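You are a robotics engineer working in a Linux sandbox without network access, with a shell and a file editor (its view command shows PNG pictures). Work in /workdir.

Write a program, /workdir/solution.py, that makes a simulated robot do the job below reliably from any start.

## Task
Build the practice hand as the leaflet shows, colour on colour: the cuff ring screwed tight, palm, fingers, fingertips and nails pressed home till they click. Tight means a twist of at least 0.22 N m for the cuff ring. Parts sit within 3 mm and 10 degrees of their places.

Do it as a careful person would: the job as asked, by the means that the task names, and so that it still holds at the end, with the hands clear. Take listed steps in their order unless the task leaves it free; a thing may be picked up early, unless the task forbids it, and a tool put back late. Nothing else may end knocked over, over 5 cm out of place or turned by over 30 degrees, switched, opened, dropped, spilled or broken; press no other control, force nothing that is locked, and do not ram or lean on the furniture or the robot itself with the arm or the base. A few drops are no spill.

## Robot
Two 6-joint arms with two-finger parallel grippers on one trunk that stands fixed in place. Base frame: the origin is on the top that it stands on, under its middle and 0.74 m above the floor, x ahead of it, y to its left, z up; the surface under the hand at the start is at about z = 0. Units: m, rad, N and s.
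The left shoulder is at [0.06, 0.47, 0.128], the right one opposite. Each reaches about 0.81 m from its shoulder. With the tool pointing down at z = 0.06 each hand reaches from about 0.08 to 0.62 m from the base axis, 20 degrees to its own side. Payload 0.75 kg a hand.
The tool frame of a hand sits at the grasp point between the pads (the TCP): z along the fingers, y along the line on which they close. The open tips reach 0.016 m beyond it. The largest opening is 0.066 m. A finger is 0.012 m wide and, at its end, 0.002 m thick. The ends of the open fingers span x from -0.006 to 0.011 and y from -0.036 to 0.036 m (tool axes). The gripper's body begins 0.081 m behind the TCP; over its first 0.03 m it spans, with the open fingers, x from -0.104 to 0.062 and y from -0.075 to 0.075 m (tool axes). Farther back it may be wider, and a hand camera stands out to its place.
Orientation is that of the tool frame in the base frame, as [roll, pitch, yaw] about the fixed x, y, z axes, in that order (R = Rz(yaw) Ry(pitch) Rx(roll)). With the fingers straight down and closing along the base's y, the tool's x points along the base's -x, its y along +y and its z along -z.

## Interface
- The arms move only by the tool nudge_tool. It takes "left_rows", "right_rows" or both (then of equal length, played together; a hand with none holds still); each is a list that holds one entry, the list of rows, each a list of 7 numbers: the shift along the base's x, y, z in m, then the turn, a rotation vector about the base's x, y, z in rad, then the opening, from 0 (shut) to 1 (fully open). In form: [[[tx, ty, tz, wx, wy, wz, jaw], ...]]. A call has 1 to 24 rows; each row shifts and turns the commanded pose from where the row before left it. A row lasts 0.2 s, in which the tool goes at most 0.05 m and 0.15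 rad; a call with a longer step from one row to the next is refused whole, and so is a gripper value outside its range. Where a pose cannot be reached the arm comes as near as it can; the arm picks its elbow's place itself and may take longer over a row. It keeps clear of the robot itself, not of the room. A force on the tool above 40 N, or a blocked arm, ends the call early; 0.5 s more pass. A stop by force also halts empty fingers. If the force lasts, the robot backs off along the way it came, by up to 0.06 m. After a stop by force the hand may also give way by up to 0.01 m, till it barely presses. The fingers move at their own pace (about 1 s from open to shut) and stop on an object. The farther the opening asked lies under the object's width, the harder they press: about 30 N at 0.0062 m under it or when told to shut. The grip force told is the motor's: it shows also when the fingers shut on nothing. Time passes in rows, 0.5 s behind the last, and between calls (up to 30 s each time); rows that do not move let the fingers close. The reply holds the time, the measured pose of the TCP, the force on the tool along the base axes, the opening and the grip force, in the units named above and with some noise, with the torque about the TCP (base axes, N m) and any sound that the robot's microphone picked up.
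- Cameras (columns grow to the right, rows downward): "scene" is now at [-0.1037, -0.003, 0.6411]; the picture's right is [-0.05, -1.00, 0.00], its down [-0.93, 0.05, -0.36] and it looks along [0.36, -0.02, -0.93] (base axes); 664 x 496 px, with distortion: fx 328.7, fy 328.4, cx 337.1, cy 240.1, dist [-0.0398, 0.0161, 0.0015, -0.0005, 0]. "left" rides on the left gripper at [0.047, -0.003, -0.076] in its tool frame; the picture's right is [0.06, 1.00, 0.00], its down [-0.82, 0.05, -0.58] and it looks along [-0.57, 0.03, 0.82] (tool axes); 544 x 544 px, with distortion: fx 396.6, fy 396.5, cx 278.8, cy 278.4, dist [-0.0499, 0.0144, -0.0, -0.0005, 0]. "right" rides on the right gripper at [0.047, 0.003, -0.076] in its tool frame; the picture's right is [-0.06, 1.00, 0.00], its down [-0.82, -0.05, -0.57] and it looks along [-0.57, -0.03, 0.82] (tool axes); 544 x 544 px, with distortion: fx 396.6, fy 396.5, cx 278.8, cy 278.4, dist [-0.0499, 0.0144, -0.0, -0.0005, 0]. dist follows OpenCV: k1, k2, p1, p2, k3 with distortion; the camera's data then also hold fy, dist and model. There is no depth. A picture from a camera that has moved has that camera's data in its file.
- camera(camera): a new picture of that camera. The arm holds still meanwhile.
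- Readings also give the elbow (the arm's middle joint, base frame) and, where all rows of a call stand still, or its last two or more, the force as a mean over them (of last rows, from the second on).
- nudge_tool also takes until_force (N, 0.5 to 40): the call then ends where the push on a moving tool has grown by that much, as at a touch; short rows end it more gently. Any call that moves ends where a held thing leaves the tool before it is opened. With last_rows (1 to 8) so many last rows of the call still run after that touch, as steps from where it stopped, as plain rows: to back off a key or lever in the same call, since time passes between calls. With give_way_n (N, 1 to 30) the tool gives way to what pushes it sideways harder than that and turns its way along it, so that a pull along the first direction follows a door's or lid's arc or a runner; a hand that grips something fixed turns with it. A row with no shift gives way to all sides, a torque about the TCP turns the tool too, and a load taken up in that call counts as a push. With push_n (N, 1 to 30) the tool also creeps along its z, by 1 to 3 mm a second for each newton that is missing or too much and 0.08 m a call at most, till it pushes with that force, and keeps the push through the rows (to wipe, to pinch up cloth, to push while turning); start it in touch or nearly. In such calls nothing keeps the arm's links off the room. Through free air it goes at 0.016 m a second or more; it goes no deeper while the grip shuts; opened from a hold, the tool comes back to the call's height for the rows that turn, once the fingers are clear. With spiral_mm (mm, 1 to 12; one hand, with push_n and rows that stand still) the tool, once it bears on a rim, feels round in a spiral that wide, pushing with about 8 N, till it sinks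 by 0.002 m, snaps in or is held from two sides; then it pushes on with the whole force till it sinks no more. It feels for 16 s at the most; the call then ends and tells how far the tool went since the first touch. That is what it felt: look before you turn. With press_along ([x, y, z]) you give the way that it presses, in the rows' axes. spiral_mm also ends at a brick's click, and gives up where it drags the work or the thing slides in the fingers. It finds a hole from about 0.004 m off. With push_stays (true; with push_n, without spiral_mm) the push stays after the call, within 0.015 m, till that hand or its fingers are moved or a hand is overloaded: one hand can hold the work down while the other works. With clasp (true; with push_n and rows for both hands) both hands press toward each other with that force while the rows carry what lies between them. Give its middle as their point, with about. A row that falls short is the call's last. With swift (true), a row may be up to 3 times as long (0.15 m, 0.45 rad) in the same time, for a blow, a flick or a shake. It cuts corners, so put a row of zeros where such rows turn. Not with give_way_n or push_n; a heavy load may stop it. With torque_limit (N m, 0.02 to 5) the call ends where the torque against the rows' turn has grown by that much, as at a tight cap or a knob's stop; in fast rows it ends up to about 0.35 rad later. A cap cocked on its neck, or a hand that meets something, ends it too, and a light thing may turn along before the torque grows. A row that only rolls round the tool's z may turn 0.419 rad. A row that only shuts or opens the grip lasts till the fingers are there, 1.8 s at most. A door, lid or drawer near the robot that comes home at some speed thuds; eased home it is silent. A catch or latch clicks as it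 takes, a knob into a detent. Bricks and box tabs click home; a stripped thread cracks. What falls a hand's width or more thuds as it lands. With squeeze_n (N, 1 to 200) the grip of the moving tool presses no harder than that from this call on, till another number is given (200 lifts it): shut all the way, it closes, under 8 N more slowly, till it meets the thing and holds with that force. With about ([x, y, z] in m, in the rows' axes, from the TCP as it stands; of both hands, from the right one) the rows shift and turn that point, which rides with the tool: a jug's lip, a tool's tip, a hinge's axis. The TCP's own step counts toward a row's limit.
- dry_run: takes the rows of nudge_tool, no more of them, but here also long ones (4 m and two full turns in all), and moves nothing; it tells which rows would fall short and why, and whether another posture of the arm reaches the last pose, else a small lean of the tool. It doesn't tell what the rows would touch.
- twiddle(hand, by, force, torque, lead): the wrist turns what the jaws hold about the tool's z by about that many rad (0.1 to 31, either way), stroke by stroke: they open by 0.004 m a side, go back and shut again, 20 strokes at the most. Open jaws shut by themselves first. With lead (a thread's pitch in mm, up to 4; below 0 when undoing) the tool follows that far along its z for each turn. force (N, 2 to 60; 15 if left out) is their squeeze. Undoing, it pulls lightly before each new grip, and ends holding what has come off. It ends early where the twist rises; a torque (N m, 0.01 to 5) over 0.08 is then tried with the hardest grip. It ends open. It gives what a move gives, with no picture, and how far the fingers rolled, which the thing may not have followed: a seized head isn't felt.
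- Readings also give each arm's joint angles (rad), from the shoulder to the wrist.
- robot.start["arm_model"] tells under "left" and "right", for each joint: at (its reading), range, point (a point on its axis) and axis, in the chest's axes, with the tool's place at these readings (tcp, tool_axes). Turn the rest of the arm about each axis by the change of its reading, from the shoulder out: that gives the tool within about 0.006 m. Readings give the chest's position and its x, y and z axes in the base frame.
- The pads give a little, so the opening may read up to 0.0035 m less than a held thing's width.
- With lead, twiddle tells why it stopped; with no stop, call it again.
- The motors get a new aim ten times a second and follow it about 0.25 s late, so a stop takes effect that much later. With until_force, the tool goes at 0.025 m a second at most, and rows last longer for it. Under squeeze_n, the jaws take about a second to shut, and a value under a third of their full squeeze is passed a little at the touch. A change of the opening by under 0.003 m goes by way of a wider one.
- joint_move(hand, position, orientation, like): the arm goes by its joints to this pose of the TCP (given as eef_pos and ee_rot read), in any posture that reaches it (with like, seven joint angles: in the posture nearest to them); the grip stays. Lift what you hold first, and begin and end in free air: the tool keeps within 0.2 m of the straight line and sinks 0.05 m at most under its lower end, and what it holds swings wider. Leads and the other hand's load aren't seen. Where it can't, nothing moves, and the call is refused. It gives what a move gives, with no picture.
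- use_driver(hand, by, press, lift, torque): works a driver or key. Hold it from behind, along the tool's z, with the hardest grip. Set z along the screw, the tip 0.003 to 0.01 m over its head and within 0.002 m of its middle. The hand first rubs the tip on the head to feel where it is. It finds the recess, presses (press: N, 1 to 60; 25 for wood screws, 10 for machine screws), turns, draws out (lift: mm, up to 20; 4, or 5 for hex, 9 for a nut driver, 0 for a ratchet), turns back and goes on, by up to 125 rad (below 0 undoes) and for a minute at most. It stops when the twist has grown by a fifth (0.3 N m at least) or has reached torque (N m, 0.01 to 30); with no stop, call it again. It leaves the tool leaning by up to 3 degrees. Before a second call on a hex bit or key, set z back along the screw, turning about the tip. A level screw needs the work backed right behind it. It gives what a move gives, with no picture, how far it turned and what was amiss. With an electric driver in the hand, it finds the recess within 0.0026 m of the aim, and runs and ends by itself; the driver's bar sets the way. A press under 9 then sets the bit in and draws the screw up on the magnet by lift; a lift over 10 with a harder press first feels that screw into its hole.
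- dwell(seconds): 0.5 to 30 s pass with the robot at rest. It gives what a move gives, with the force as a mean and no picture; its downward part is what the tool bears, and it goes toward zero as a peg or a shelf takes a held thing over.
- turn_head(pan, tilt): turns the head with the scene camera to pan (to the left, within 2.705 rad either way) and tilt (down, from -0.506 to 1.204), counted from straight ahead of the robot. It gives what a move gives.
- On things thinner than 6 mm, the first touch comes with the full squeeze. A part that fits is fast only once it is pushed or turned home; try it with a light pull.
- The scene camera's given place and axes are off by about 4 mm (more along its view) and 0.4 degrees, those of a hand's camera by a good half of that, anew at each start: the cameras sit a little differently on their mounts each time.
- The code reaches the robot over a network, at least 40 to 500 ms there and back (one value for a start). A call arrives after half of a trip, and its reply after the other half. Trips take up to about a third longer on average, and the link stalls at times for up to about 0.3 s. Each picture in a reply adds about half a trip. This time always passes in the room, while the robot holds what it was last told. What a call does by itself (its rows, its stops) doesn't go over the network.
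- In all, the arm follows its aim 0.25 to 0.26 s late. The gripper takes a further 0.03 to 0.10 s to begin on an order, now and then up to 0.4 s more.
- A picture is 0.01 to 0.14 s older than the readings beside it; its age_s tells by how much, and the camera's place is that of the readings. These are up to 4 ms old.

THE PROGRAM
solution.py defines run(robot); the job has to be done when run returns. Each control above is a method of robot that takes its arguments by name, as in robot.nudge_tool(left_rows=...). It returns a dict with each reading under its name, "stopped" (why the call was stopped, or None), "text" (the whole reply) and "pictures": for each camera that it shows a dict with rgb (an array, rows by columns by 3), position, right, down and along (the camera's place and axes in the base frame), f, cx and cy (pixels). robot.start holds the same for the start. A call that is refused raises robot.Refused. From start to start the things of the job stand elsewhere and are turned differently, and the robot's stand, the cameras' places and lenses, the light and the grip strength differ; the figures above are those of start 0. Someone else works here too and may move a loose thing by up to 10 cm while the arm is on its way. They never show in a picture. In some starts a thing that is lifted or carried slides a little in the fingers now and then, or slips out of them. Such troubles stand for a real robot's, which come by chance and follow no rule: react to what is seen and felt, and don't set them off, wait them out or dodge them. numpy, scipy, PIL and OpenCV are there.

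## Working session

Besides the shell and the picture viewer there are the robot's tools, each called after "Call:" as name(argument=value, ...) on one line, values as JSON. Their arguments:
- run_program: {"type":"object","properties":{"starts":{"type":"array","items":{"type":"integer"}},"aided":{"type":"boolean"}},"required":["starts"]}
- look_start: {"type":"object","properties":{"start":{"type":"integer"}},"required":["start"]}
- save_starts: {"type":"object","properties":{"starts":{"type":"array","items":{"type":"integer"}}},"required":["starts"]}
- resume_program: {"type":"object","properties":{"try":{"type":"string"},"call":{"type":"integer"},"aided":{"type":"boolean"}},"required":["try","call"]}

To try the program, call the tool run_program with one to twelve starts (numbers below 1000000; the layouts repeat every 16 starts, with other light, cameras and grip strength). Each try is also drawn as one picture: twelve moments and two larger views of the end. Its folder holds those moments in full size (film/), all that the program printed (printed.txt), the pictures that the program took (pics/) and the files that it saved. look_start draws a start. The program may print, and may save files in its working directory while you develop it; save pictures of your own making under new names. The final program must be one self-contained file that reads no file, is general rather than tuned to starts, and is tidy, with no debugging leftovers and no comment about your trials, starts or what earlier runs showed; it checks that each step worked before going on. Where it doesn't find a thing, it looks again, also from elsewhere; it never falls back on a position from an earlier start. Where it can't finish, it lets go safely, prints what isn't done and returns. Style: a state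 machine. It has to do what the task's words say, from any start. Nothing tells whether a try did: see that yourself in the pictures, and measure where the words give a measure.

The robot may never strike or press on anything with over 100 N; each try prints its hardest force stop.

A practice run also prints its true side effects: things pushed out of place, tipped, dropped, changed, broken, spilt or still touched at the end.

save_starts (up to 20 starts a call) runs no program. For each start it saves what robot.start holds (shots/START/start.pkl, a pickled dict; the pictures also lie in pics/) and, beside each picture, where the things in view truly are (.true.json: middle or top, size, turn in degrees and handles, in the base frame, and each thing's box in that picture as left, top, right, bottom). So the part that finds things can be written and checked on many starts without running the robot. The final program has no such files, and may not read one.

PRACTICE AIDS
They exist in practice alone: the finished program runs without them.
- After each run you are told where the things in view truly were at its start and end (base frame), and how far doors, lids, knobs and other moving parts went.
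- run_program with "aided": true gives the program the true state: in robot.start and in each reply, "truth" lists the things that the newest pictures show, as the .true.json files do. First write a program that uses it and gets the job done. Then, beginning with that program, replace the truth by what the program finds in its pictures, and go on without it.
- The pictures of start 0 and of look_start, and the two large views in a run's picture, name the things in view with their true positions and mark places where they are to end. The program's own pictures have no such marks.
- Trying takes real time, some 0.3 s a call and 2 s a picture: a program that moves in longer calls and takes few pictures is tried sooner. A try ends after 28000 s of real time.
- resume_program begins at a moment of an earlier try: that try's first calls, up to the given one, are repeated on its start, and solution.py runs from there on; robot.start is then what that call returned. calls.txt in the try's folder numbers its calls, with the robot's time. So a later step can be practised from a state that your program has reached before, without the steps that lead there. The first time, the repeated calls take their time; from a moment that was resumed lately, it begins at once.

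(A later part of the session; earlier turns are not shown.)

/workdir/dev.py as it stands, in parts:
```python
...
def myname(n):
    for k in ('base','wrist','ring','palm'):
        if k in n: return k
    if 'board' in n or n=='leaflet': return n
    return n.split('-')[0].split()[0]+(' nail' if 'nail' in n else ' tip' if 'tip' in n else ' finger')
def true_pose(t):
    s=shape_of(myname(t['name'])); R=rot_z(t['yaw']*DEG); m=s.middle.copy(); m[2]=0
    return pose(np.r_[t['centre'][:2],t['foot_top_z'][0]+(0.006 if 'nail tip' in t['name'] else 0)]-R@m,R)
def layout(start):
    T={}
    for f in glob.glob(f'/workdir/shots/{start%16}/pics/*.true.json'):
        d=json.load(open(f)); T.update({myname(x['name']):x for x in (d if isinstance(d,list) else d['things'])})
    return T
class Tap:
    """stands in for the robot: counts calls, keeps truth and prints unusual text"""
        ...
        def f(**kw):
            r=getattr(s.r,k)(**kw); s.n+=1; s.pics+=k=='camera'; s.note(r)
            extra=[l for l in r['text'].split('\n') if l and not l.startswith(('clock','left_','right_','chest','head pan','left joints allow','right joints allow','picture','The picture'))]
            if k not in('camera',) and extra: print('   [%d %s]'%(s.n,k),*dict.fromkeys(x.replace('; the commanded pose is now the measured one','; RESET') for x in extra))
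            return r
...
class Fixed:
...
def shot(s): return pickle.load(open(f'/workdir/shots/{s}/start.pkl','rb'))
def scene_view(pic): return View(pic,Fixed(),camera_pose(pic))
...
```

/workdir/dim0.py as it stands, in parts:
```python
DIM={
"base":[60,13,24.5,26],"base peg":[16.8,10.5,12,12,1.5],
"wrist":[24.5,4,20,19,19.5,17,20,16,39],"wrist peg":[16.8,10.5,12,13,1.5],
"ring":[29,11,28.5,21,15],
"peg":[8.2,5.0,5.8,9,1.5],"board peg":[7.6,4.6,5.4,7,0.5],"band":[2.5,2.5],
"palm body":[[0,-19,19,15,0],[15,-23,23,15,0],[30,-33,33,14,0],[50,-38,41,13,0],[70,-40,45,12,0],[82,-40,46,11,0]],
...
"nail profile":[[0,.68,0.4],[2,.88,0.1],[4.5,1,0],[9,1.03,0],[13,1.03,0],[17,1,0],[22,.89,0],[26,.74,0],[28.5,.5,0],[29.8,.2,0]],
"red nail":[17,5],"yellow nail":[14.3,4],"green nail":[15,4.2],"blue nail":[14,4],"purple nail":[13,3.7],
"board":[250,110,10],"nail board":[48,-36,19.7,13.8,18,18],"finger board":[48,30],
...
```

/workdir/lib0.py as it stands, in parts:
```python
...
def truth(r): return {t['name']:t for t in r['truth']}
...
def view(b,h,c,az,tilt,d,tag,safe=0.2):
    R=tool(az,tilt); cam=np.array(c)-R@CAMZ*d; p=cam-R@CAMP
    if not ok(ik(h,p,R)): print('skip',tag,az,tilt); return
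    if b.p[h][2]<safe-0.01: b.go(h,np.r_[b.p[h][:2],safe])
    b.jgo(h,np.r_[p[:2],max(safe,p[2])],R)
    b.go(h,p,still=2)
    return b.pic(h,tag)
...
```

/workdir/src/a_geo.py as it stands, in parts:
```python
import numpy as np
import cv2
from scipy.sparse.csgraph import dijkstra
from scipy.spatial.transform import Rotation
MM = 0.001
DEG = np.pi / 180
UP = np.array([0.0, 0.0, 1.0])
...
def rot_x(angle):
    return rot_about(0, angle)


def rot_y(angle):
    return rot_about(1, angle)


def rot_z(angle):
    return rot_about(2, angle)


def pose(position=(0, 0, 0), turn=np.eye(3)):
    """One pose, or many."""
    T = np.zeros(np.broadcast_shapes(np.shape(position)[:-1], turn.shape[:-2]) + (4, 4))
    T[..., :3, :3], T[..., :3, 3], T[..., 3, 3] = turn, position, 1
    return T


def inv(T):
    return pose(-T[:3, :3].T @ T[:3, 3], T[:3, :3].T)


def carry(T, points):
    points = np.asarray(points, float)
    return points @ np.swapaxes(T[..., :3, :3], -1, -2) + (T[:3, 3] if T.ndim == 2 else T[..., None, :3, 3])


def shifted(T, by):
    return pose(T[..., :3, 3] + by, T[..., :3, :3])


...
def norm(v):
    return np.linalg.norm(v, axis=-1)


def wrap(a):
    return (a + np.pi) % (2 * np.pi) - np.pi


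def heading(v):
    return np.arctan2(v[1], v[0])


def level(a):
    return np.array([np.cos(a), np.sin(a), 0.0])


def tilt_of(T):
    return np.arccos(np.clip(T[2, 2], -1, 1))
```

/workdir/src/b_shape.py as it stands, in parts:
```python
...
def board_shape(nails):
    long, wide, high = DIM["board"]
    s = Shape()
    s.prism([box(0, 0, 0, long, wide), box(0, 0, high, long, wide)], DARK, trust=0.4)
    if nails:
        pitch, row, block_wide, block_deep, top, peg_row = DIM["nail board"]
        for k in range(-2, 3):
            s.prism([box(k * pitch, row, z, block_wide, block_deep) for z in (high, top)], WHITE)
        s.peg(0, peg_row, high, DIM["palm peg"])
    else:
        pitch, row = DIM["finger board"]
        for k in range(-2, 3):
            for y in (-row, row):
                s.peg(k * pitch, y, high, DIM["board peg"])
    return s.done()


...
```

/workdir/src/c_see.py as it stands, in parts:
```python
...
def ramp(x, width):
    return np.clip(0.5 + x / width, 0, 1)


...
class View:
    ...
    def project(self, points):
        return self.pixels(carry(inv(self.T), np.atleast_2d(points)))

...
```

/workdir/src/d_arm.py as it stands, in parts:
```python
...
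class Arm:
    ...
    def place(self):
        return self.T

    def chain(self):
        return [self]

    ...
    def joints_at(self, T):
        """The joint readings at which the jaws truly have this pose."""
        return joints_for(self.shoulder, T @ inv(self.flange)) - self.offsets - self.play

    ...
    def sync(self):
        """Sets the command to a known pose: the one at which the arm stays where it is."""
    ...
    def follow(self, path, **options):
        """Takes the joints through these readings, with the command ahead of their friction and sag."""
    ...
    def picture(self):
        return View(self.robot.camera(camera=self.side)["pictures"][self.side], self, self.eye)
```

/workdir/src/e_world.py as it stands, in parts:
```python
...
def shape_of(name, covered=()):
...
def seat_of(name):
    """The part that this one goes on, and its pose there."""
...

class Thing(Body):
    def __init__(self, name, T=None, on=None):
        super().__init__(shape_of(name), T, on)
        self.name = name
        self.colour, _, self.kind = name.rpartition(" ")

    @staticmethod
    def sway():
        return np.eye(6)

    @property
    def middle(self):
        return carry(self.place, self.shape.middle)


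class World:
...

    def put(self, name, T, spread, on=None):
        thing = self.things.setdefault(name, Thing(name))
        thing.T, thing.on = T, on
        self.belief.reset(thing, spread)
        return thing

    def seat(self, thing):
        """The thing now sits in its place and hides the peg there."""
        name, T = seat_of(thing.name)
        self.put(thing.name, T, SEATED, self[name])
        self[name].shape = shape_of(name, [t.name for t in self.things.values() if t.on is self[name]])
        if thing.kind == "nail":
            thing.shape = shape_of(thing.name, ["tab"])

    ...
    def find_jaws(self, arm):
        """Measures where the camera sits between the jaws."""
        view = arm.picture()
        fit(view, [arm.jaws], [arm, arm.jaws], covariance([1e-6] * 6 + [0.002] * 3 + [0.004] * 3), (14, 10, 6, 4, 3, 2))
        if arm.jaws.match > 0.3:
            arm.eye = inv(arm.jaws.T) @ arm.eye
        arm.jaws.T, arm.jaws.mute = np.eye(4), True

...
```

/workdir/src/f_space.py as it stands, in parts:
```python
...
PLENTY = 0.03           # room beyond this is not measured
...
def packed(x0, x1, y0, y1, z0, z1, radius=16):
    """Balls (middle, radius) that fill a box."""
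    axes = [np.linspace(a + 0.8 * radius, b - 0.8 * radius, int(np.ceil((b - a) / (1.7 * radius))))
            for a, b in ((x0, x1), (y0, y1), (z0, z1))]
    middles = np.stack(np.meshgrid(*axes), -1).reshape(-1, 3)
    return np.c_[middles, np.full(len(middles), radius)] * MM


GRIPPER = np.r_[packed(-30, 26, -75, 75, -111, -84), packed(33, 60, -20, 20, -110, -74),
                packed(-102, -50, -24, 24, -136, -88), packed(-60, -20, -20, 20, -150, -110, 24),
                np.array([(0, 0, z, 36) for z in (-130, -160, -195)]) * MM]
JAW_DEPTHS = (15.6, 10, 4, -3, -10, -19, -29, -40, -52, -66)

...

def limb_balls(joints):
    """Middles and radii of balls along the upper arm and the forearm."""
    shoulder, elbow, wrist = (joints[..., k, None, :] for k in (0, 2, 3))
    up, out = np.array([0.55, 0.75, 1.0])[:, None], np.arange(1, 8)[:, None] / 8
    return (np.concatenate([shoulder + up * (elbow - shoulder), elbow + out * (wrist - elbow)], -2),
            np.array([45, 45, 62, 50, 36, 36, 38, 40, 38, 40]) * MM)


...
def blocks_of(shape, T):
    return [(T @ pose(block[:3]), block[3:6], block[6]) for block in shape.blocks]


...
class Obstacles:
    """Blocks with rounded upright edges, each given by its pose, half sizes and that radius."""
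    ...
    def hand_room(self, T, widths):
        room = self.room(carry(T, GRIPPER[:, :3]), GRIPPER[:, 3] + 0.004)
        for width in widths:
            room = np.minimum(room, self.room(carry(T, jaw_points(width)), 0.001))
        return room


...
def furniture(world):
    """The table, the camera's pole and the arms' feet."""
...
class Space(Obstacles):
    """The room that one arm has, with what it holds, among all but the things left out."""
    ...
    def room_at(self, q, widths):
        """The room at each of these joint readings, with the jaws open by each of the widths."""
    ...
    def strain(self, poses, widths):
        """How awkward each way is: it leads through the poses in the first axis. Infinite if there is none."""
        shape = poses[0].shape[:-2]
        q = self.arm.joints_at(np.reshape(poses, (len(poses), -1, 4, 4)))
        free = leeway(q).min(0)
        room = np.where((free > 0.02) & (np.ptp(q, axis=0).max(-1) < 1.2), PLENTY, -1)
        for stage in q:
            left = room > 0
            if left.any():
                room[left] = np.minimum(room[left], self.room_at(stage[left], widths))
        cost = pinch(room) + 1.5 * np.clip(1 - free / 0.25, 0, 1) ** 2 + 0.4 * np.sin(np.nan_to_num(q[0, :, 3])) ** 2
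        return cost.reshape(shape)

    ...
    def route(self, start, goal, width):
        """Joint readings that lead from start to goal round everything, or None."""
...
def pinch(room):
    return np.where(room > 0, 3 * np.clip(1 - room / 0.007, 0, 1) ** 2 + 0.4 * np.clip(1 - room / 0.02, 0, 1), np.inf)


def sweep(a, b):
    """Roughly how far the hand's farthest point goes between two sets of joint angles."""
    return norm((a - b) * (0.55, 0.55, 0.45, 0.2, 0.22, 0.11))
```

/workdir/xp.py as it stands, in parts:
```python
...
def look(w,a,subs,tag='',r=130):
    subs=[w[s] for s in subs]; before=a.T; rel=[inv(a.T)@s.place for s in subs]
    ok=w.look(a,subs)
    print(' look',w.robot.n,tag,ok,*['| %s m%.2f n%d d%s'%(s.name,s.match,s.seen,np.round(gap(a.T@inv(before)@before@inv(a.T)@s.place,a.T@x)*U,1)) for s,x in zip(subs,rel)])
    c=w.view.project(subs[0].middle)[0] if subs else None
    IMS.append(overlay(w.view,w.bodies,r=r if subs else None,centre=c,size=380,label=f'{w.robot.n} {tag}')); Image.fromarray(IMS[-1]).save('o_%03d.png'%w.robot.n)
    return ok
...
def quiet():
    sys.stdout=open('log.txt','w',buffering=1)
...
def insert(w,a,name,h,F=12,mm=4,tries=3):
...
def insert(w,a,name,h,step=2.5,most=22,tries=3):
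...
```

View /workdir/v/m.png

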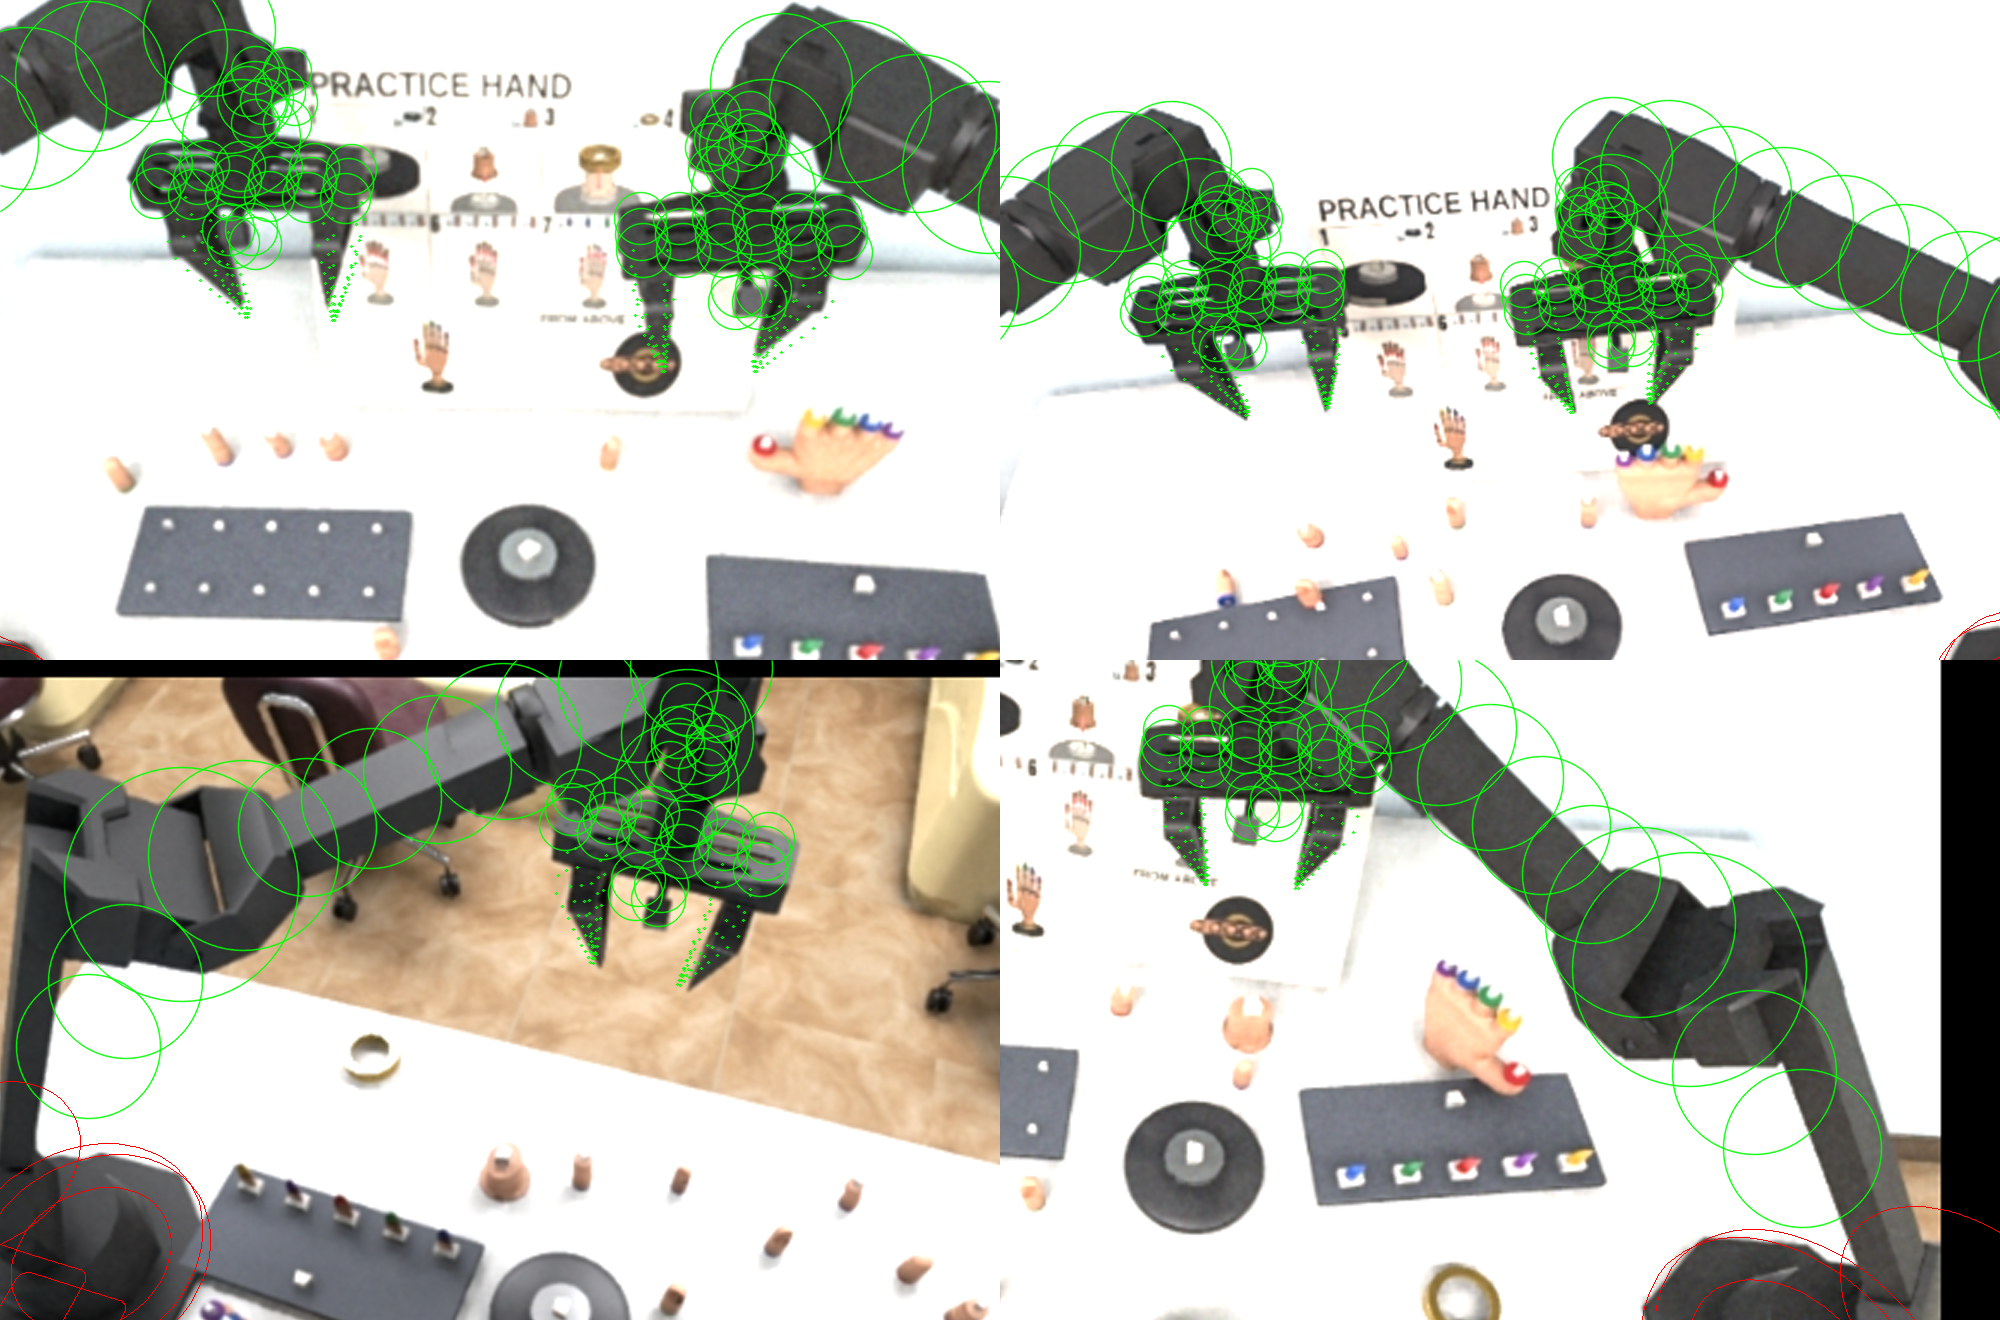

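```bash
cd /workdir; python3 - <<'E'
p='src/f_space.py'; s=open(p).read()
s=s.replace("packed(-30, 26, -75, 75, -111, -84), packed(33, 60, -20, 20, -110, -74),","packed(-30, 26, -75, 75, -111, -84), np.array([(52, 0, -83, 12)]) * MM,")
a=s.index('JAW_DEPTHS ='); b=s.index('def limb_balls')
s=s[:a]+'''

def shut_jaw():
    table, points = np.array(DIM["jaw"]), []
    for z in (15.6, 10, 4, -3, -10, -19, -29, -40, -52, -66):
        x0, x1, inner, outer = (np.interp(-z, -table[:, 0], column) for column in table.T[1:])
        points += [(x, y, z) for x in (x0, (x0 + x1) / 2, x1) for y in (inner, outer)]
    return np.array(points) * MM


SHUT_JAW = shut_jaw()


def jaw_points(width):
    """Points all over both jaws, for one opening or many."""
    points = SHUT_JAW + np.asarray(width)[..., None, None] * (0, 0.5, 0)
    return np.concatenate([points, points * (1, -1, 1)], -2)


'''+s[b:]
s=s.replace('''        shape = poses[0].shape[:-2]
        q = self.arm''','''        shape = poses[0].shape[:-2]
        widths = np.array([np.broadcast_to(width, shape).ravel() for width in widths])
        q = self.arm''')
s=s.replace("self.room_at(stage[left], widths))","self.room_at(stage[left], widths[:, left]))")
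open(p,'w').write(s)
p='src/a_geo.py'; s=open(p).read()
s=s.replace('import numpy as np\nimport cv2\n','from collections import namedtuple\nfrom functools import lru_cache\n\nimport cv2\nimport numpy as np\n')
open(p,'w').write(s)
E
cat > src/g_plan.py <<'E'
# ---------------------------------------------------------------- choosing holds, order and places

STEPS = [["wrist"], ["ring"], ["palm"]] + [[f"{colour} {kind}" for colour in COLOURS] for kind in ("finger", "tip", "nail")]
PARTS = [name for step in STEPS for name in step]
ENTRY = dict(wrist=0.012, ring=0.056, palm=0.013, finger=0.009, tip=0.009, nail=0.0065)   # length of the way in
HOVER = 0.011           # the height over the way in from which a part is aimed
PAD_MIDDLE = 0.0024
BEARINGS = np.arange(36) * 10 * DEG
RELAY = 4.0             # the cost of setting a part down and taking it anew

Hold = namedtuple("Hold", "pose width gape steep")
Move = namedtuple("Move", "cost arm hold stance")


def kind_of(name):
    return name.rpartition(" ")[2]


def leaning(bearing, lean):
    """The tool pointing down, then leant toward the bearing; the camera is below it for a lean above 0."""
    return rot_z(bearing) @ rot_y(-lean) @ DOWN


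def hold_at(point, turn, depth, across=PAD_MIDDLE):
    return pose(np.asarray(point) - turn @ (across, 0, depth), turn)


def back_off(T, distance):
    """Away from the work: half up, half back along the fingers."""
    way = UP - T[..., :3, 2]
    return shifted(T, distance * way / norm(way)[..., None])


def grips_of(name):
    """Rows of: grip point, width, depth in the jaws (all mm), bearings allowed, and {lean: cost}."""
    kind, flat, edge, round_ = kind_of(name), (0, 18), (9, 27), range(36)
    upright = {-15: 1.2, 0: 0.4, 12: 0.05, 24: 0, 35: 0.3, 45: 0.9}
    steep = {50: 2.0, 55: 1.8, 60: 1.8, 66: 2.2}
    if kind == "wrist":
        return [((0, 0, 27), 33, 6, flat, {0: 0.1, 12: 0, 24: 0.2, 35: 0.6, **steep}),
                ((0, 0, 27), 40, 6, (7, 8, 9, 10, 11, 25, 26, 27, 28, 29), {12: 2.5, **steep})]
    if kind == "ring":
        return [((0, 0, 9), 57.6, 9.5, round_, {0: 0}), ((0, 0, 10), 57.6, 10, round_, {15: 1, 30: 1.5})]
    if kind == "palm":
        return [((2, 0, 78), 24, 6, flat, {-15: 0.8, 0: 0, 12: 0.05, 24: 0.3, 35: 0.8}),
                ((0, 0, 11), 45, 6, edge, {50: 2.2, 54: 2.0, 58: 1.8, 64: 1.8, 72: 2.2})]
    size = DIM[name]
    if kind == "finger":
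        return [((0, 0, 18), 2 * size[0], 8, round_, upright),
                ((0.9 * size[2], 0, size[3] - 7), 2 * size[1], 11, round_, steep)]
    if kind == "tip":
        return [((0, 0, 17), 2 * size[1], 8, round_, upright), ((0, 0, size[2] - 4), 2 * size[1], 11, round_, steep)]
    return [((0, 1.5 - size[1], 26.5), 3, 8, flat, {-24: 1.6, -12: 0.8, 0: 0.3, 8: 0.1, 16: 0, 24: 0, 32: 0.4}),
            ((0, -1, 9), size[0], 14, edge, {55: 3.0, 62: 3.0, 70: 3.3})]


class Holds:
    """The ways to hold a part: the tool's poses in the part's frame."""

    def __init__(self, name):
        rows = [(point, width, depth, bearings, lean, cost)
                for point, width, depth, bearings, leans in grips_of(name) for lean, cost in leans.items()]
        self.all_round = np.array([hold_at(np.array(point) * MM, leaning(BEARINGS, lean * DEG), depth * MM)
                                   for point, _, depth, _, lean, _ in rows])
        self.row, self.bearing = np.array([(r, b) for r, row in enumerate(rows) for b in row[3]]).T
        self.poses = self.all_round[self.row, self.bearing]
        self.row_width = np.array([row[1] for row in rows]) * MM
        self.width = self.row_width[self.row]
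        self.lean, self.cost = np.array([row[4:] for row in rows], float)[self.row].T

    def __getitem__(self, k):
        return Hold(self.poses[k], self.width[k], gape(self.width[k]), self.lean[k] >= 50)


holds_of = lru_cache(None)(Holds)


def gape(width):
    return np.minimum(width + 0.015, OPENING)


def loosened(width):
    return np.minimum(width + 0.008, OPENING)


def way_to_take(T):
    return [T, back_off(T, 0.025), back_off(T, 0.055), shifted(T, 0.03 * UP)]


def way_to_seat(T, kind):
    above = shifted(T, (ENTRY[kind] + HOVER) * UP)
    return [T, above, back_off(above, 0.02), back_off(T, 0.035)]


@lru_cache(None)
def goal_of(name):
    """A part's place in the base's frame."""
    if name == "base":
        return np.eye(4)
    parent, T = seat_of(name)
    return goal_of(parent) @ T


@lru_cache(None)
def crowding(name, other):
    """The room that each hold on a part leaves to another part of the hand, on the way to its seat."""
    holds = holds_of(name)
    if other == seat_of(name)[0] and kind_of(name) == "nail":
        return np.where(holds.lean < 50, PLENTY, -1)
    blocks = Obstacles(blocks_of(shape_of(other), goal_of(other)))
    return np.min([blocks.hand_room(T, [holds.width, loosened(holds.width)])
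                   for T in way_to_seat(goal_of(name) @ holds.poses, kind_of(name))[::3]], 0)


class Planner:
    """Costs are arrays over arms and holds; an infinite one rules a way out."""

    def __init__(self, world):
        self.world = world

    def taking(self, thing):
        holds, costs = holds_of(thing.name), []
        T = thing.place @ holds.poses
        downward = T[:, 2, 2] < -np.cos(50 * DEG) if tilt_of(thing.place) > 1 else np.ones(len(T), bool)
        for arm in self.world.arms:
            cost = np.full(len(T), np.inf)
            width = holds.width[downward]
            cost[downward] = Space(self.world, arm, [thing]).strain(way_to_take(T[downward]), [width, gape(width)])
            costs.append(cost + holds.cost + self.world.grudge(thing, arm, T))
        return np.array(costs)

    def reaching(self, name, base, spaces, wanted):
        """The cost of bringing a part to its seat, with the wanted holds."""
        holds, kind = holds_of(name), kind_of(name)
        costs, width = np.full((2, len(wanted)), np.inf), holds.width[wanted]
        way = way_to_seat(base @ goal_of(name) @ holds.poses[wanted], kind)
        for cost, space in zip(costs, spaces):
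            cost[wanted] = space.strain(way, [width, loosened(width)]) if wanted.any() else np.inf
            if kind == "ring":
                cost[wanted] = cost.min() + 4 * np.isinf(cost[wanted]).mean()
        return costs

    def seating(self, thing):
        world, holds = self.world, holds_of(thing.name)
        parent = world[seat_of(thing.name)[0]]
        spaces = [Space(world, arm, [thing] + [parent] * (thing.kind == "nail")) for arm in world.arms]
        wanted = holds.lean == 0 if thing.kind == "ring" else crowding(thing.name, parent.name) > 0
        return self.reaching(thing.name, world["base"].place, spaces, wanted)

    def stances(self, thing):
        """Places to set a part down, and the turns that it may have at each."""
        world = self.world
        others = [t for t in world.things.values() if t is not thing]
        if thing.kind == "nail":
            slots = [world["nail board"].place @ slot_of(k) for k in range(5)]
            return ([T for T in slots if all(norm(t.place[:3, 3] - T[:3, 3]) > 0.03 for t in others if t.kind == "nail")],
                    np.arange(36) % 18 == 0)
        grid = np.array([(x, y, 0.012) for x in np.arange(0.05, 0.46, 0.015) for y in np.arange(-0.36, 0.37, 0.015)])
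        grid = grid[[cv2.pointPolygonTest(world.table, (x, y), True) > 0.01 for x, y, _ in grid]]
        blocks = furniture(world)[1:] + world.strangers + [b for t in others for b in blocks_of(t.shape, t.place)]
        room = Obstacles(blocks).room(grid[:, None], norm(thing.shape.points[:, :2]).max(), 0.05)
        spots, merit = [], np.where(room > 0.012, room - 0.03 * np.abs(grid[:, 1]), -1)
        while merit.max() > -1 and len(spots) < 20:
            spots.append(grid[merit.argmax()] * (1, 1, 0))
            merit[norm(grid - spots[-1]) < 0.06] = -1
        return [pose(spot) for spot in spots], np.ones(36, bool)

    def standing(self, thing, spots, turns):
        """The cost of holding the part at each stance, over arms, holds, spots and turns."""
        holds = holds_of(thing.name)
        around = (holds.bearing[:, None] + np.arange(36)) % 36
        wanted = np.zeros(holds.all_round.shape[:2], bool)
        wanted[holds.row[:, None], around[:, turns]] = True
        T = np.array(spots)[:, None] @ holds.all_round[wanted]
        width = holds.row_width[np.nonzero(wanted)[0]]
        costs = np.full((2, len(spots)) + wanted.shape, np.inf)
        for cost, arm in zip(costs, self.world.arms):
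            space = Space(self.world, arm, [thing] + [self.world["nail board"]] * (thing.kind == "nail"))
            cost[:, wanted] = space.strain(way_to_take(T)[::2], [gape(width)])
        return np.where(turns, costs[:, :, holds.row[:, None], around], np.inf).transpose(0, 2, 1, 3)

    def move(self, thing, taking=None, seating=None):
        """The next thing to do with a part: which arm takes it how, and where it sets it down, if it must."""
        holds = holds_of(thing.name)
        taking = self.taking(thing) if taking is None else taking
        seating = self.seating(thing) if seating is None else seating
        onward, relay = seating, np.full(seating.shape + (1, 1), np.inf)
        spots, turns = self.stances(thing) if (taking + seating).min() > RELAY + taking.min() + seating.min() else ([], None)
        if spots:
            standing = self.standing(thing, spots, turns)
            for _ in range(2):
                from_stance = (standing + (holds.cost + onward)[..., None, None]).min((0, 1))
                relay = RELAY + standing + from_stance
                onward = np.minimum(seating, relay.min((2, 3)))
        a, k = np.unravel_index((taking + onward).argmin(), taking.shape)
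        stance = None
        if onward[a, k] < seating[a, k]:
            spot, turn = np.unravel_index(relay[a, k].argmin(), relay.shape[2:])
            stance = spots[spot] @ pose(turn=rot_z(BEARINGS[turn]))
        return Move(taking[a, k] + onward[a, k], self.world.arms[a], holds[k], stance)

    def fetching(self, name):
        """The cost of getting a part into each hold, with a rough price for going by way of the table."""
        if name not in self.world.things:
            return np.tile(holds_of(name).cost, (2, 1))
        taking = self.taking(self.world[name])
        detour = min(taking.min(), 8) + RELAY + (1 if kind_of(name) != "nail" else 30)
        return np.minimum(taking, detour + holds_of(name).cost)

    def order(self, names, base, fetching):
        """The cost and the order of one step's parts, found by taking the hand apart again."""
        step = next(step for step in STEPS if names[0] in step)
        there = ["base"] + PARTS[:PARTS.index(step[0])] + [name for name in step if name not in names]
        spaces = [Space(self.world, arm, [t for t in self.world.things.values() if t.name in PARTS + ["base"]])
                  for arm in self.world.arms]
        rooms = {name: np.min([crowding(name, other) for other in there], 0) for name in names}
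        ways = {name: fetching[name] + self.reaching(name, base, spaces, rooms[name] > 0) for name in names}

        def cost(name, before):
            room = np.min([rooms[name]] + [crowding(name, other) for other in before if other != name], 0)
            return min((ways[name] + pinch(room)).min(), 100)

        left, order, total = list(names), [], 0.0
        while left:
            last = min(left, key=lambda name: cost(name, left) - cost(name, []))
            total += cost(last, left)
            left.remove(last)
            order.insert(0, last)
        return total, order

    def place_for_base(self, steps):
        """Where the base should stand, and how it should be turned, for the steps to come."""
        world = self.world
        now = world["base"].place
        fetching = {name: self.fetching(name) for step in steps for name in step}
        blocks = furniture(world)[1:] + world.strangers + [
            b for t in world.things.values() if world["base"] not in t.chain() for b in blocks_of(t.shape, t.place)]
        shifts = [np.zeros(3)] + [far * level(a) for far in (0.02, 0.038) for a in np.arange(8) * 45 * DEG]
        spots = world.base_home + np.array(shifts)
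        room = Obstacles(blocks).room(np.linspace(now[:3, 3], spots, 4, axis=1)[:, 1:] + 0.008 * UP, DIM["base"][0] * MM)
        spots = [now[:3, 3]] + list(spots[room > 0.008])

        @lru_cache(None)
        def cost(spot, turn):
            base = pose(spots[spot], rot_z(turn * DEG) @ now[:3, :3])
            effort = 0.7 * (spot > 0 or turn != 0) + abs(wrap(turn * DEG)) / 4
            return effort + sum(self.order(step, base, fetching)[0] for step in steps)

        best = []
        for turn in sorted(range(0, 360, 20), key=lambda turn: cost(0, turn))[:2]:
            spot = min(range(len(spots)), key=lambda spot: cost(spot, turn))
            best += [(cost(spot, (turn + more) % 360), spot, turn + more) for more in (-20, -10, 0, 10, 20)]
        total, spot, turn = min(best)
        return total, pose(spots[spot], rot_z(turn * DEG) @ now[:3, :3])
E
python3 - <<'E'
p='/workdir/src/e_world.py'; s=open(p).read()
s=s.replace('''class Thing(Body):''','''def slot_of(k):
    """The pose of a nail in one of the board's slots."""
    pitch, row, _, _, top, _ = DIM["nail board"]
    return pose(np.array([(k - 2) * pitch, row, top]) * MM)


class Thing(Body):''')
s=s.replace('''    def put(self, name''','''    def grudge(self, thing, arm, T):
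        return 0.0

    def put(self, name''')
open(p,'w').write(s)
E
cat > src/h_find.py <<'E'
# ---------------------------------------------------------------- finding things

# The leaflet's dark prints: middle and half sizes (mm, from the middle of its lower edge), and darkness.
PRINTS = [(107, 46, 34, 34, 1.0), (-154, 217, 46, 21, 0.9), (-102, 50, 14, 30, 0.6), (-101, 19, 17, 8, 1.0),
          (-88, 287, 115, 10, 0.55), (50, 198, 38, 13, 0.5), (50, 231, 19, 11, 0.6), (-52, 193, 28, 9, 0.45),
          (-52, 226, 11, 14, 0.5), (152, 234, 14, 14, 0.5), (154, 195, 17, 8, 0.45)]


def find_leaflet(view):
    """The leaflet's pose, and how well its prints match there."""
    wide, high, lean = DIM["leaflet"]
    pitch = 8
    x, z = np.meshgrid(np.arange(-26, 27) * pitch, np.arange(pitch, high, pitch))
    dark = sum(d * ramp(1 - np.hypot((x - x0) / a, (z - z0) / b), pitch / b) for x0, z0, a, b, d in PRINTS)
    pattern = cv2.GaussianBlur(-dark.astype(np.float32), (0, 0), 0.8)
    K = np.array([[view.f[0], 0, view.centre[0]], [0, view.f[1], view.centre[1]], [0, 0, 1]])
    grey = cv2.undistort(cv2.GaussianBlur(view.rgb.mean(-1), (0, 0), 2), K, view.dist)

    def match(facing, distance):
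        T = pose(-distance * level(facing), rot_z(facing + np.pi / 2) @ rot_x(-lean * DEG))
        strip = (inv(view.T) @ T)[:3][:, (0, 2, 3)] @ np.array([[pitch, 0, -100 * pitch], [0, pitch, pitch], [0, 0, 1000]])
        seen = cv2.warpPerspective(grey, K @ strip, (201, len(z)), flags=cv2.INTER_LINEAR | cv2.WARP_INVERSE_MAP,
                                   borderMode=cv2.BORDER_REPLICATE)
        scores = cv2.matchTemplate(seen, pattern, cv2.TM_CCOEFF_NORMED)[0]
        return float(scores.max()), facing, distance, T @ pose([(scores.argmax() - 74) * pitch * MM, 0, 0])

    best = max((match(a, d) for a in np.arange(0, 360, 4) * DEG for d in np.arange(0.0, 0.7, 0.012)), key=lambda m: m[0])
    best = max((match(best[1] + a, best[2] + d) for a in np.arange(-4, 5) * DEG for d in np.arange(-6, 7) * 0.003),
               key=lambda m: m[0])
    return best[3], best[0]
E
cat > t.py <<'E'
from dev import *
L={}; ims=[]
for s in range(16):
    t0=time.time(); v=scene_view(shot(s)['pictures']['scene']); T,sc=find_leaflet(v); L[s]=T
    print(s,T[:2,3]*1e3,round(heading(T[:3,0])/DEG),round(sc,2),round(time.time()-t0,1),[(n,t['centre'],t['yaw'],t['tilt']) for n,t in layout(s).items() if t['tilt']>3],len(layout(s)))
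    im=np.clip(v.rgb,0,255).astype(np.uint8); cv2.polylines(im,[v.project(carry(T,np.array([[-212,0,0],[212,0,0],[212,0,302],[-212,0,302]])*MM)).astype(np.int32)],True,(0,255,0),2); ims.append(cv2.resize(im,(332,248)))
pickle.dump(L,open('leaflets.pkl','wb')); grid(ims,cols=4)
E
python3 t.py
```

```text
0 [627.45 272.61] -16 0.51 3.9 [] 16
1 [328.58   7.67] -175 0.48 3.9 [] 16
2 [-65.43  33.15] 89 0.51 4.0 [] 16
3 [424.68 -35.12] -85 0.87 3.9 [('green finger', [0.339, 0.259, 0.009], 83.0, 91)] 16
4 [289.41   5.05] -159 0.51 3.9 [('blue tip', [0.323, 0.316, 0.008], -80.0, 90)] 16
5 [442.14 -47.2 ] -93 0.86 3.9 [] 16
6 [433.96  63.58] -89 0.84 3.9 [] 16
7 [257.05  52.05] -156 0.49 3.9 [] 16
8 [424.23 102.34] -87 0.83 4.0 [] 16
9 [284.56  85.85] -158 0.46 3.9 [] 16
10 [410.38 -39.17] -91 0.87 4.0 [('palm', [0.367, -0.291, 0.013], -108.0, 95)] 16
11 [289.   173.06] -145 0.49 3.9 [('palm', [0.406, -0.345, 0.013], -137.0, 95)] 16
12 [-40.64  95.73] -67 0.5 4.0 [('palm', [0.362, -0.392, 0.014], 72.0, 93)] 16
13 [361.31 135.03] -98 0.79 3.9 [] 16
14 [326.14  -0.78] -169 0.56 3.9 [('yellow tip', [0.165, 0.212, 0.008], 90.0, 90)] 16
15 [271.34 236.09] -122 0.46 3.8 [] 16
```

```bash
cd /workdir; cat > src/i_move.py <<'E'
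# ---------------------------------------------------------------- getting about

PARKED = np.array([0.0, -0.3, 1.5, 0.0, 1.8, 0.0])
SIGHT = np.array([-0.44, 0.0, 0.9])         # a line of sight between the open jaws, in the tool's frame


class Trouble(Exception):
    """A step did not go as planned."""


def travel(world, arm, goal, jaw=None):
    """Takes the arm round everything to these joint readings."""
    width = arm.width if jaw is None else max(arm.width, jaw * OPENING)
    for _ in range(3):
        path = Space(world, arm, load=arm.held).route(arm.q, goal, width)
        if path is None:
            raise Trouble(f"the {arm.side} arm finds no free way")
        arm.follow([q for q in path for _ in range(2)][:-1], jaw=jaw, pace=0.75)
        if arm.reply["stopped"]:
            raise Trouble(f"the {arm.side} arm was stopped on its way: {arm.reply['stopped']}")
        if np.abs(arm.q - goal).max() < 2.5 * DEG:
            return
        arm.sync()
    raise Trouble(f"the {arm.side} arm does not get where it should")


def park(world, arm):
    if np.abs(arm.q - PARKED).max() > 0.1:
        travel(world, arm, PARKED)


def take_turn(world, arm):
    """One arm works at a time."""
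    for other in world.arms:
        if other is not arm:
            park(world, other)


def viewpoint(world, point, distance, arms, shun=(), leave_out=()):
    """An arm and its joint readings for a clear look at the point, not from the bearings to be shunned."""
    bearing, lean, far = (a.ravel() for a in np.meshgrid(BEARINGS[::2], np.array([0, 10, 22, 35]) * DEG,
                                                         distance * np.array([1, 1.2, 1.5])))
    turn, best = leaning(bearing, lean), (np.inf, None, None)
    for arm in arms:
        space = Space(world, arm)
        eye = point - far[:, None] * (turn @ SIGHT)
        T = pose(eye - turn @ arm.eye[:3, 3], turn)
        q = arm.joints_at(T)
        cost = (space.strain([T, shifted(T, -0.015 * UP)], [OPENING]) + 3 * np.abs(lean - 10 * DEG)
                + 5 * (far / distance - 1) + 0.8 * np.nan_to_num(sweep(q, arm.q)) + 1.5 * (sweep(arm.q, PARKED) < 0.05))
        ray = np.linspace(np.broadcast_to(point, eye.shape), eye, 12, axis=1)[:, 2:]
        cost += 3 * (Space(world, arm, leave_out).room(ray, 0.012) < 0)
        for seen in shun:
            cost += 4 * np.clip(1 - np.abs(wrap(bearing - seen)) / (100 * DEG), 0, 1)
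        if cost.min() < best[0]:
            best = cost.min(), arm, q[cost.argmin()]
    if best[1] is None:
        raise Trouble("no arm can look there")
    return best[1:]


def look_at(world, point, distance, arms=None, shun=(), leave_out=()):
    arm, q = viewpoint(world, point, distance, arms or world.arms, shun, leave_out)
    take_turn(world, arm)
    travel(world, arm, q, jaw=1.0)
    return arm, arm.picture()
E
cat >> dev.py <<'E'
def keep(view):
    """a view, frozen, small enough to store"""
    import copy
    v=copy.copy(view); v.masks={}; v.carrier=Fixed(); v.carrier.T=view.carrier.T.copy(); v.rgb=np.clip(view.rgb*200,0,65535).astype(np.uint16); return v
def thaw(v):
    v.rgb=v.rgb.astype(np.float32)/200 if v.rgb.dtype==np.uint16 else v.rgb; return v
def lying_pose(t,roll=0.):
    n=myname(t['name']); s=shape_of(n); R=rot_z(t['yaw']*DEG)@rot_x(t['tilt']*DEG)@rot_z(roll*(n!='palm'))
    return pose(np.array(t['centre'])-R@s.middle,R)
E
cat > solution.py <<'E'
import sys; sys.path.insert(0,'/workdir')
from xp import *
def run(robot):
    quiet()
    r=Tap(robot); w=World(r)
    for a in w.arms: w.find_jaws(a); a.sync()
    w.strangers=[(pose([.5,0,.12]),(.2,.4,.12),0)]
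    for a in sorted(w.arms,key=lambda a:abs(a.T[1,3])*-1): print(a.side,a.q,a.T[:3,3]); park(w,a)
    w.strangers=[]
    rep_=r.camera(camera='scene'); pic=rep_['pictures']['scene']; v=scene_view(pic); T,sc=find_leaflet(v); print('leaflet',T[:3,3],sc)
    data=dict(scene=pic,leaflet=T,views=[],truth=dict(r.truth))
    w.put('leaflet',T,STANDING); w['leaflet'].mute=True
    for n,t in r.truth.items(): w.put(n,true_pose(t) if t['tilt']<20 else lying_pose(t),STANDING*[.15,.15,1,1,1,.2])
    lying=[n for n,t in r.truth.items() if t['tilt']>20]
    def snap(n,arms=None,shun=(),d=.15):
        t=w[n]
        try: a,v=look_at(w,t.middle,d,arms,shun,[t])
        except Trouble as e: print('TROUBLE',n,e); return 0
        hid={k:w.things.pop(k) for k in lying+['leaflet']}; ok=w.look(a,[t] if n not in lying else [],v); w.things.update(hid)
        print(r.n,n,a.side,ok,round(t.match,2),a.q,'t',round(r.clock)); data['views'].append((n,a.side,keep(v),{k:x.place for k,x in w.things.items()},a.width))
        return heading(v.T[:3,2])
    try:
        for a in w.arms:
            b=[snap('base',[a],d=.22)]; snap('base',[a],b,d=.17)
            names=[n for n in PARTS if 'nail' not in n or n in('green nail','purple nail')]
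            names=[n for n in names if (w[n].T[1,3]>0)==(a.side=='left')]
            while names:
                n=min(names,key=lambda n:norm(w[n].middle-a.T[:3,3])); names.remove(n)
                b=[snap(n,d=.22 if n=='palm' else .15)]
                if n in lying: snap(n,shun=b,d=.22 if n=='palm' else .15)
    finally:
        pickle.dump(data,open('data.pkl','wb'))
    sys.stdout=sys.__stdout__; print(open('log.txt').read().count('TROUBLE'),'troubles',r.n,'calls, leaflet',round(sc,2))
E
```

```text
(no output)
```

Call:
run_program(starts=[1], aided=true)

```text
start 1: the program crashed; ended at 2 s after 4 calls; force stops 0; side effects: none; picture: runs/022_start1/film.png
truly, at the start (base frame, m): practice hand base middle [0.25, 0.002, 0.019], turned -44.0 degrees; wrist piece middle [0.019, 0.181, 0.025], turned 35.0 degrees; cuff ring middle [0.078, -0.312, 0.008], turned -67.0 degrees; palm piece middle [0.351, -0.262, 0.055], turned -95.0 degrees; red-banded finger middle [0.37, 0.191, 0.019], turned -16.0 degrees; red-banded fingertip middle [0.165, 0.119, 0.018], turned -79.0 degrees; red nail tip middle [0.162, -0.278, 0.03], turned -93.0 degrees; yellow-banded finger middle [0.06, 0.295, 0.025], turned 18.0 degrees; yellow-banded fingertip middle [0.365, -0.074, 0.02], turned 157.0 degrees; yellow nail tip middle [0.157, -0.374, 0.03], turned -93.0 degrees; green-banded finger middle [0.089, 0.23, 0.027], turned 77.0 degrees; green-banded fingertip middle [0.33, 0.389, 0.022], turned 131.0 degrees; green nail tip middle [0.165, -0.23, 0.03], turned -93.0 degrees; blue-banded finger middle [0.362, 0.3, 0.026], turned 88.0 degrees; blue-banded fingertip middle [0.102, 0.03, 0.021], turned 52.0 degrees; blue nail tip middle [0.168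, -0.182, 0.03], turned -93.0 degrees
truly, at the end (base frame, m): practice hand base middle [0.25, 0.002, 0.019], turned -44.0 degrees; wrist piece middle [0.019, 0.181, 0.025], turned 35.0 degrees; cuff ring middle [0.078, -0.312, 0.008], turned -67.0 degrees; palm piece middle [0.351, -0.262, 0.055], turned -95.0 degrees; red-banded finger middle [0.37, 0.191, 0.019], turned -16.0 degrees; red-banded fingertip middle [0.165, 0.119, 0.018], turned -79.0 degrees; red nail tip middle [0.162, -0.278, 0.03], turned -93.0 degrees; yellow-banded finger middle [0.06, 0.295, 0.025], turned 18.0 degrees; yellow-banded fingertip middle [0.365, -0.074, 0.02], turned 157.0 degrees; yellow nail tip middle [0.157, -0.374, 0.03], turned -93.0 degrees; green-banded finger middle [0.089, 0.23, 0.027], turned 77.0 degrees; green-banded fingertip middle [0.33, 0.389, 0.022], turned 131.0 degrees; green nail tip middle [0.165, -0.23, 0.03], turned -93.0 degrees; blue-banded finger middle [0.362, 0.3, 0.026], turned 88.0 degrees; blue-banded fingertip middle [0.102, 0.03, 0.021], turned 52.0 degrees; blue nail tip middle [0.168, -0.182, 0.03], turned -93.0 degrees
Traceback (most recent call last):
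  File "solution.py", line 8, in run
    for a in sorted(w.arms,key=lambda a:abs(a.T[1,3])*-1): print(a.side,a.q,a.T[:3,3]); park(w,a)
                                                                                        ~~~~^^^^^
TypeError: park() takes 1 positional argument but 2 were given
```

```bash
cd /workdir; mv xp.py old/; cat >> dev.py <<'E'
def quiet(): sys.stdout=open('log.txt','w',buffering=1)
E
sed -i 's/from xp import/from dev import/' solution.py
```

```text
(no output)
```

Call:
run_program(starts=[1], aided=true)

```text
start 1: the program crashed; ended at 21 s after 11 calls; force stops 0; side effects: none; picture: runs/023_start1/film.png
truly, at the start (base frame, m): practice hand base middle [0.25, 0.002, 0.019], turned -44.0 degrees; wrist piece middle [0.019, 0.181, 0.025], turned 35.0 degrees; cuff ring middle [0.078, -0.312, 0.008], turned -67.0 degrees; palm piece middle [0.351, -0.262, 0.055], turned -95.0 degrees; red-banded finger middle [0.37, 0.191, 0.019], turned -16.0 degrees; red-banded fingertip middle [0.165, 0.119, 0.018], turned -79.0 degrees; red nail tip middle [0.162, -0.278, 0.03], turned -93.0 degrees; yellow-banded finger middle [0.06, 0.295, 0.025], turned 18.0 degrees; yellow-banded fingertip middle [0.365, -0.074, 0.02], turned 157.0 degrees; yellow nail tip middle [0.157, -0.374, 0.03], turned -93.0 degrees; green-banded finger middle [0.089, 0.23, 0.027], turned 77.0 degrees; green-banded fingertip middle [0.33, 0.389, 0.022], turned 131.0 degrees; green nail tip middle [0.165, -0.23, 0.03], turned -93.0 degrees; blue-banded finger middle [0.362, 0.3, 0.026], turned 88.0 degrees; blue-banded fingertip middle [0.102, 0.03, 0.021], turned 52.0 degrees; blue nail tip middle [0.168, -0.182, 0.03], turned -93.0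 degrees
truly, at the end (base frame, m): practice hand base middle [0.25, 0.002, 0.019], turned -44.0 degrees; wrist piece middle [0.019, 0.181, 0.025], turned 35.0 degrees; cuff ring middle [0.078, -0.312, 0.008], turned -67.0 degrees; palm piece middle [0.351, -0.262, 0.055], turned -95.0 degrees; red-banded finger middle [0.37, 0.191, 0.019], turned -16.0 degrees; red-banded fingertip middle [0.165, 0.119, 0.018], turned -79.0 degrees; red nail tip middle [0.162, -0.278, 0.03], turned -93.0 degrees; yellow-banded finger middle [0.06, 0.295, 0.025], turned 18.0 degrees; yellow-banded fingertip middle [0.365, -0.074, 0.02], turned 157.0 degrees; yellow nail tip middle [0.157, -0.374, 0.03], turned -93.0 degrees; green-banded finger middle [0.089, 0.23, 0.027], turned 77.0 degrees; green nail tip middle [0.165, -0.23, 0.03], turned -93.0 degrees; blue-banded fingertip middle [0.102, 0.03, 0.021], turned 52.0 degrees; blue nail tip middle [0.168, -0.182, 0.03], turned -93.0 degrees; purple-banded fingertip middle [0.102, 0.137, 0.018], turned 108.0 degrees; purple nail tip middle [0.16, -0.326, 0.03], turned -93.0 degrees
Traceback (most recent call last):
  File "solution.py", line 26, in run
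    names=[n for n in names if (w[n].T[1,3]>0)==(a.side=='left')]
                                ~^^^
  File "/workdir/src/e_world.py", line 67, in __getitem__
    return self.things[name]
           ~~~~~~~~~~~^^^^^^
KeyError: 'purple finger'
```

```bash
cd /workdir; cat runs/023*/log.txt | cut -c1-200
```

```text
left [-0.73  0.22  1.33  0.    1.6  -0.73] [0.37 0.19 0.21]
right [0.91 0.27 1.26 0.   1.62 0.9 ] [ 0.33 -0.13  0.21]
leaflet [ 0.44 -0.    0.  ] 0.8663187026977539
9 base left True 0.85 [-1.05  0.27  1.57 -0.12  1.18  0.73] t 17
11 base left True 0.87 [-1.34  0.49  1.37  0.23  1.23 -1.43] t 21
```

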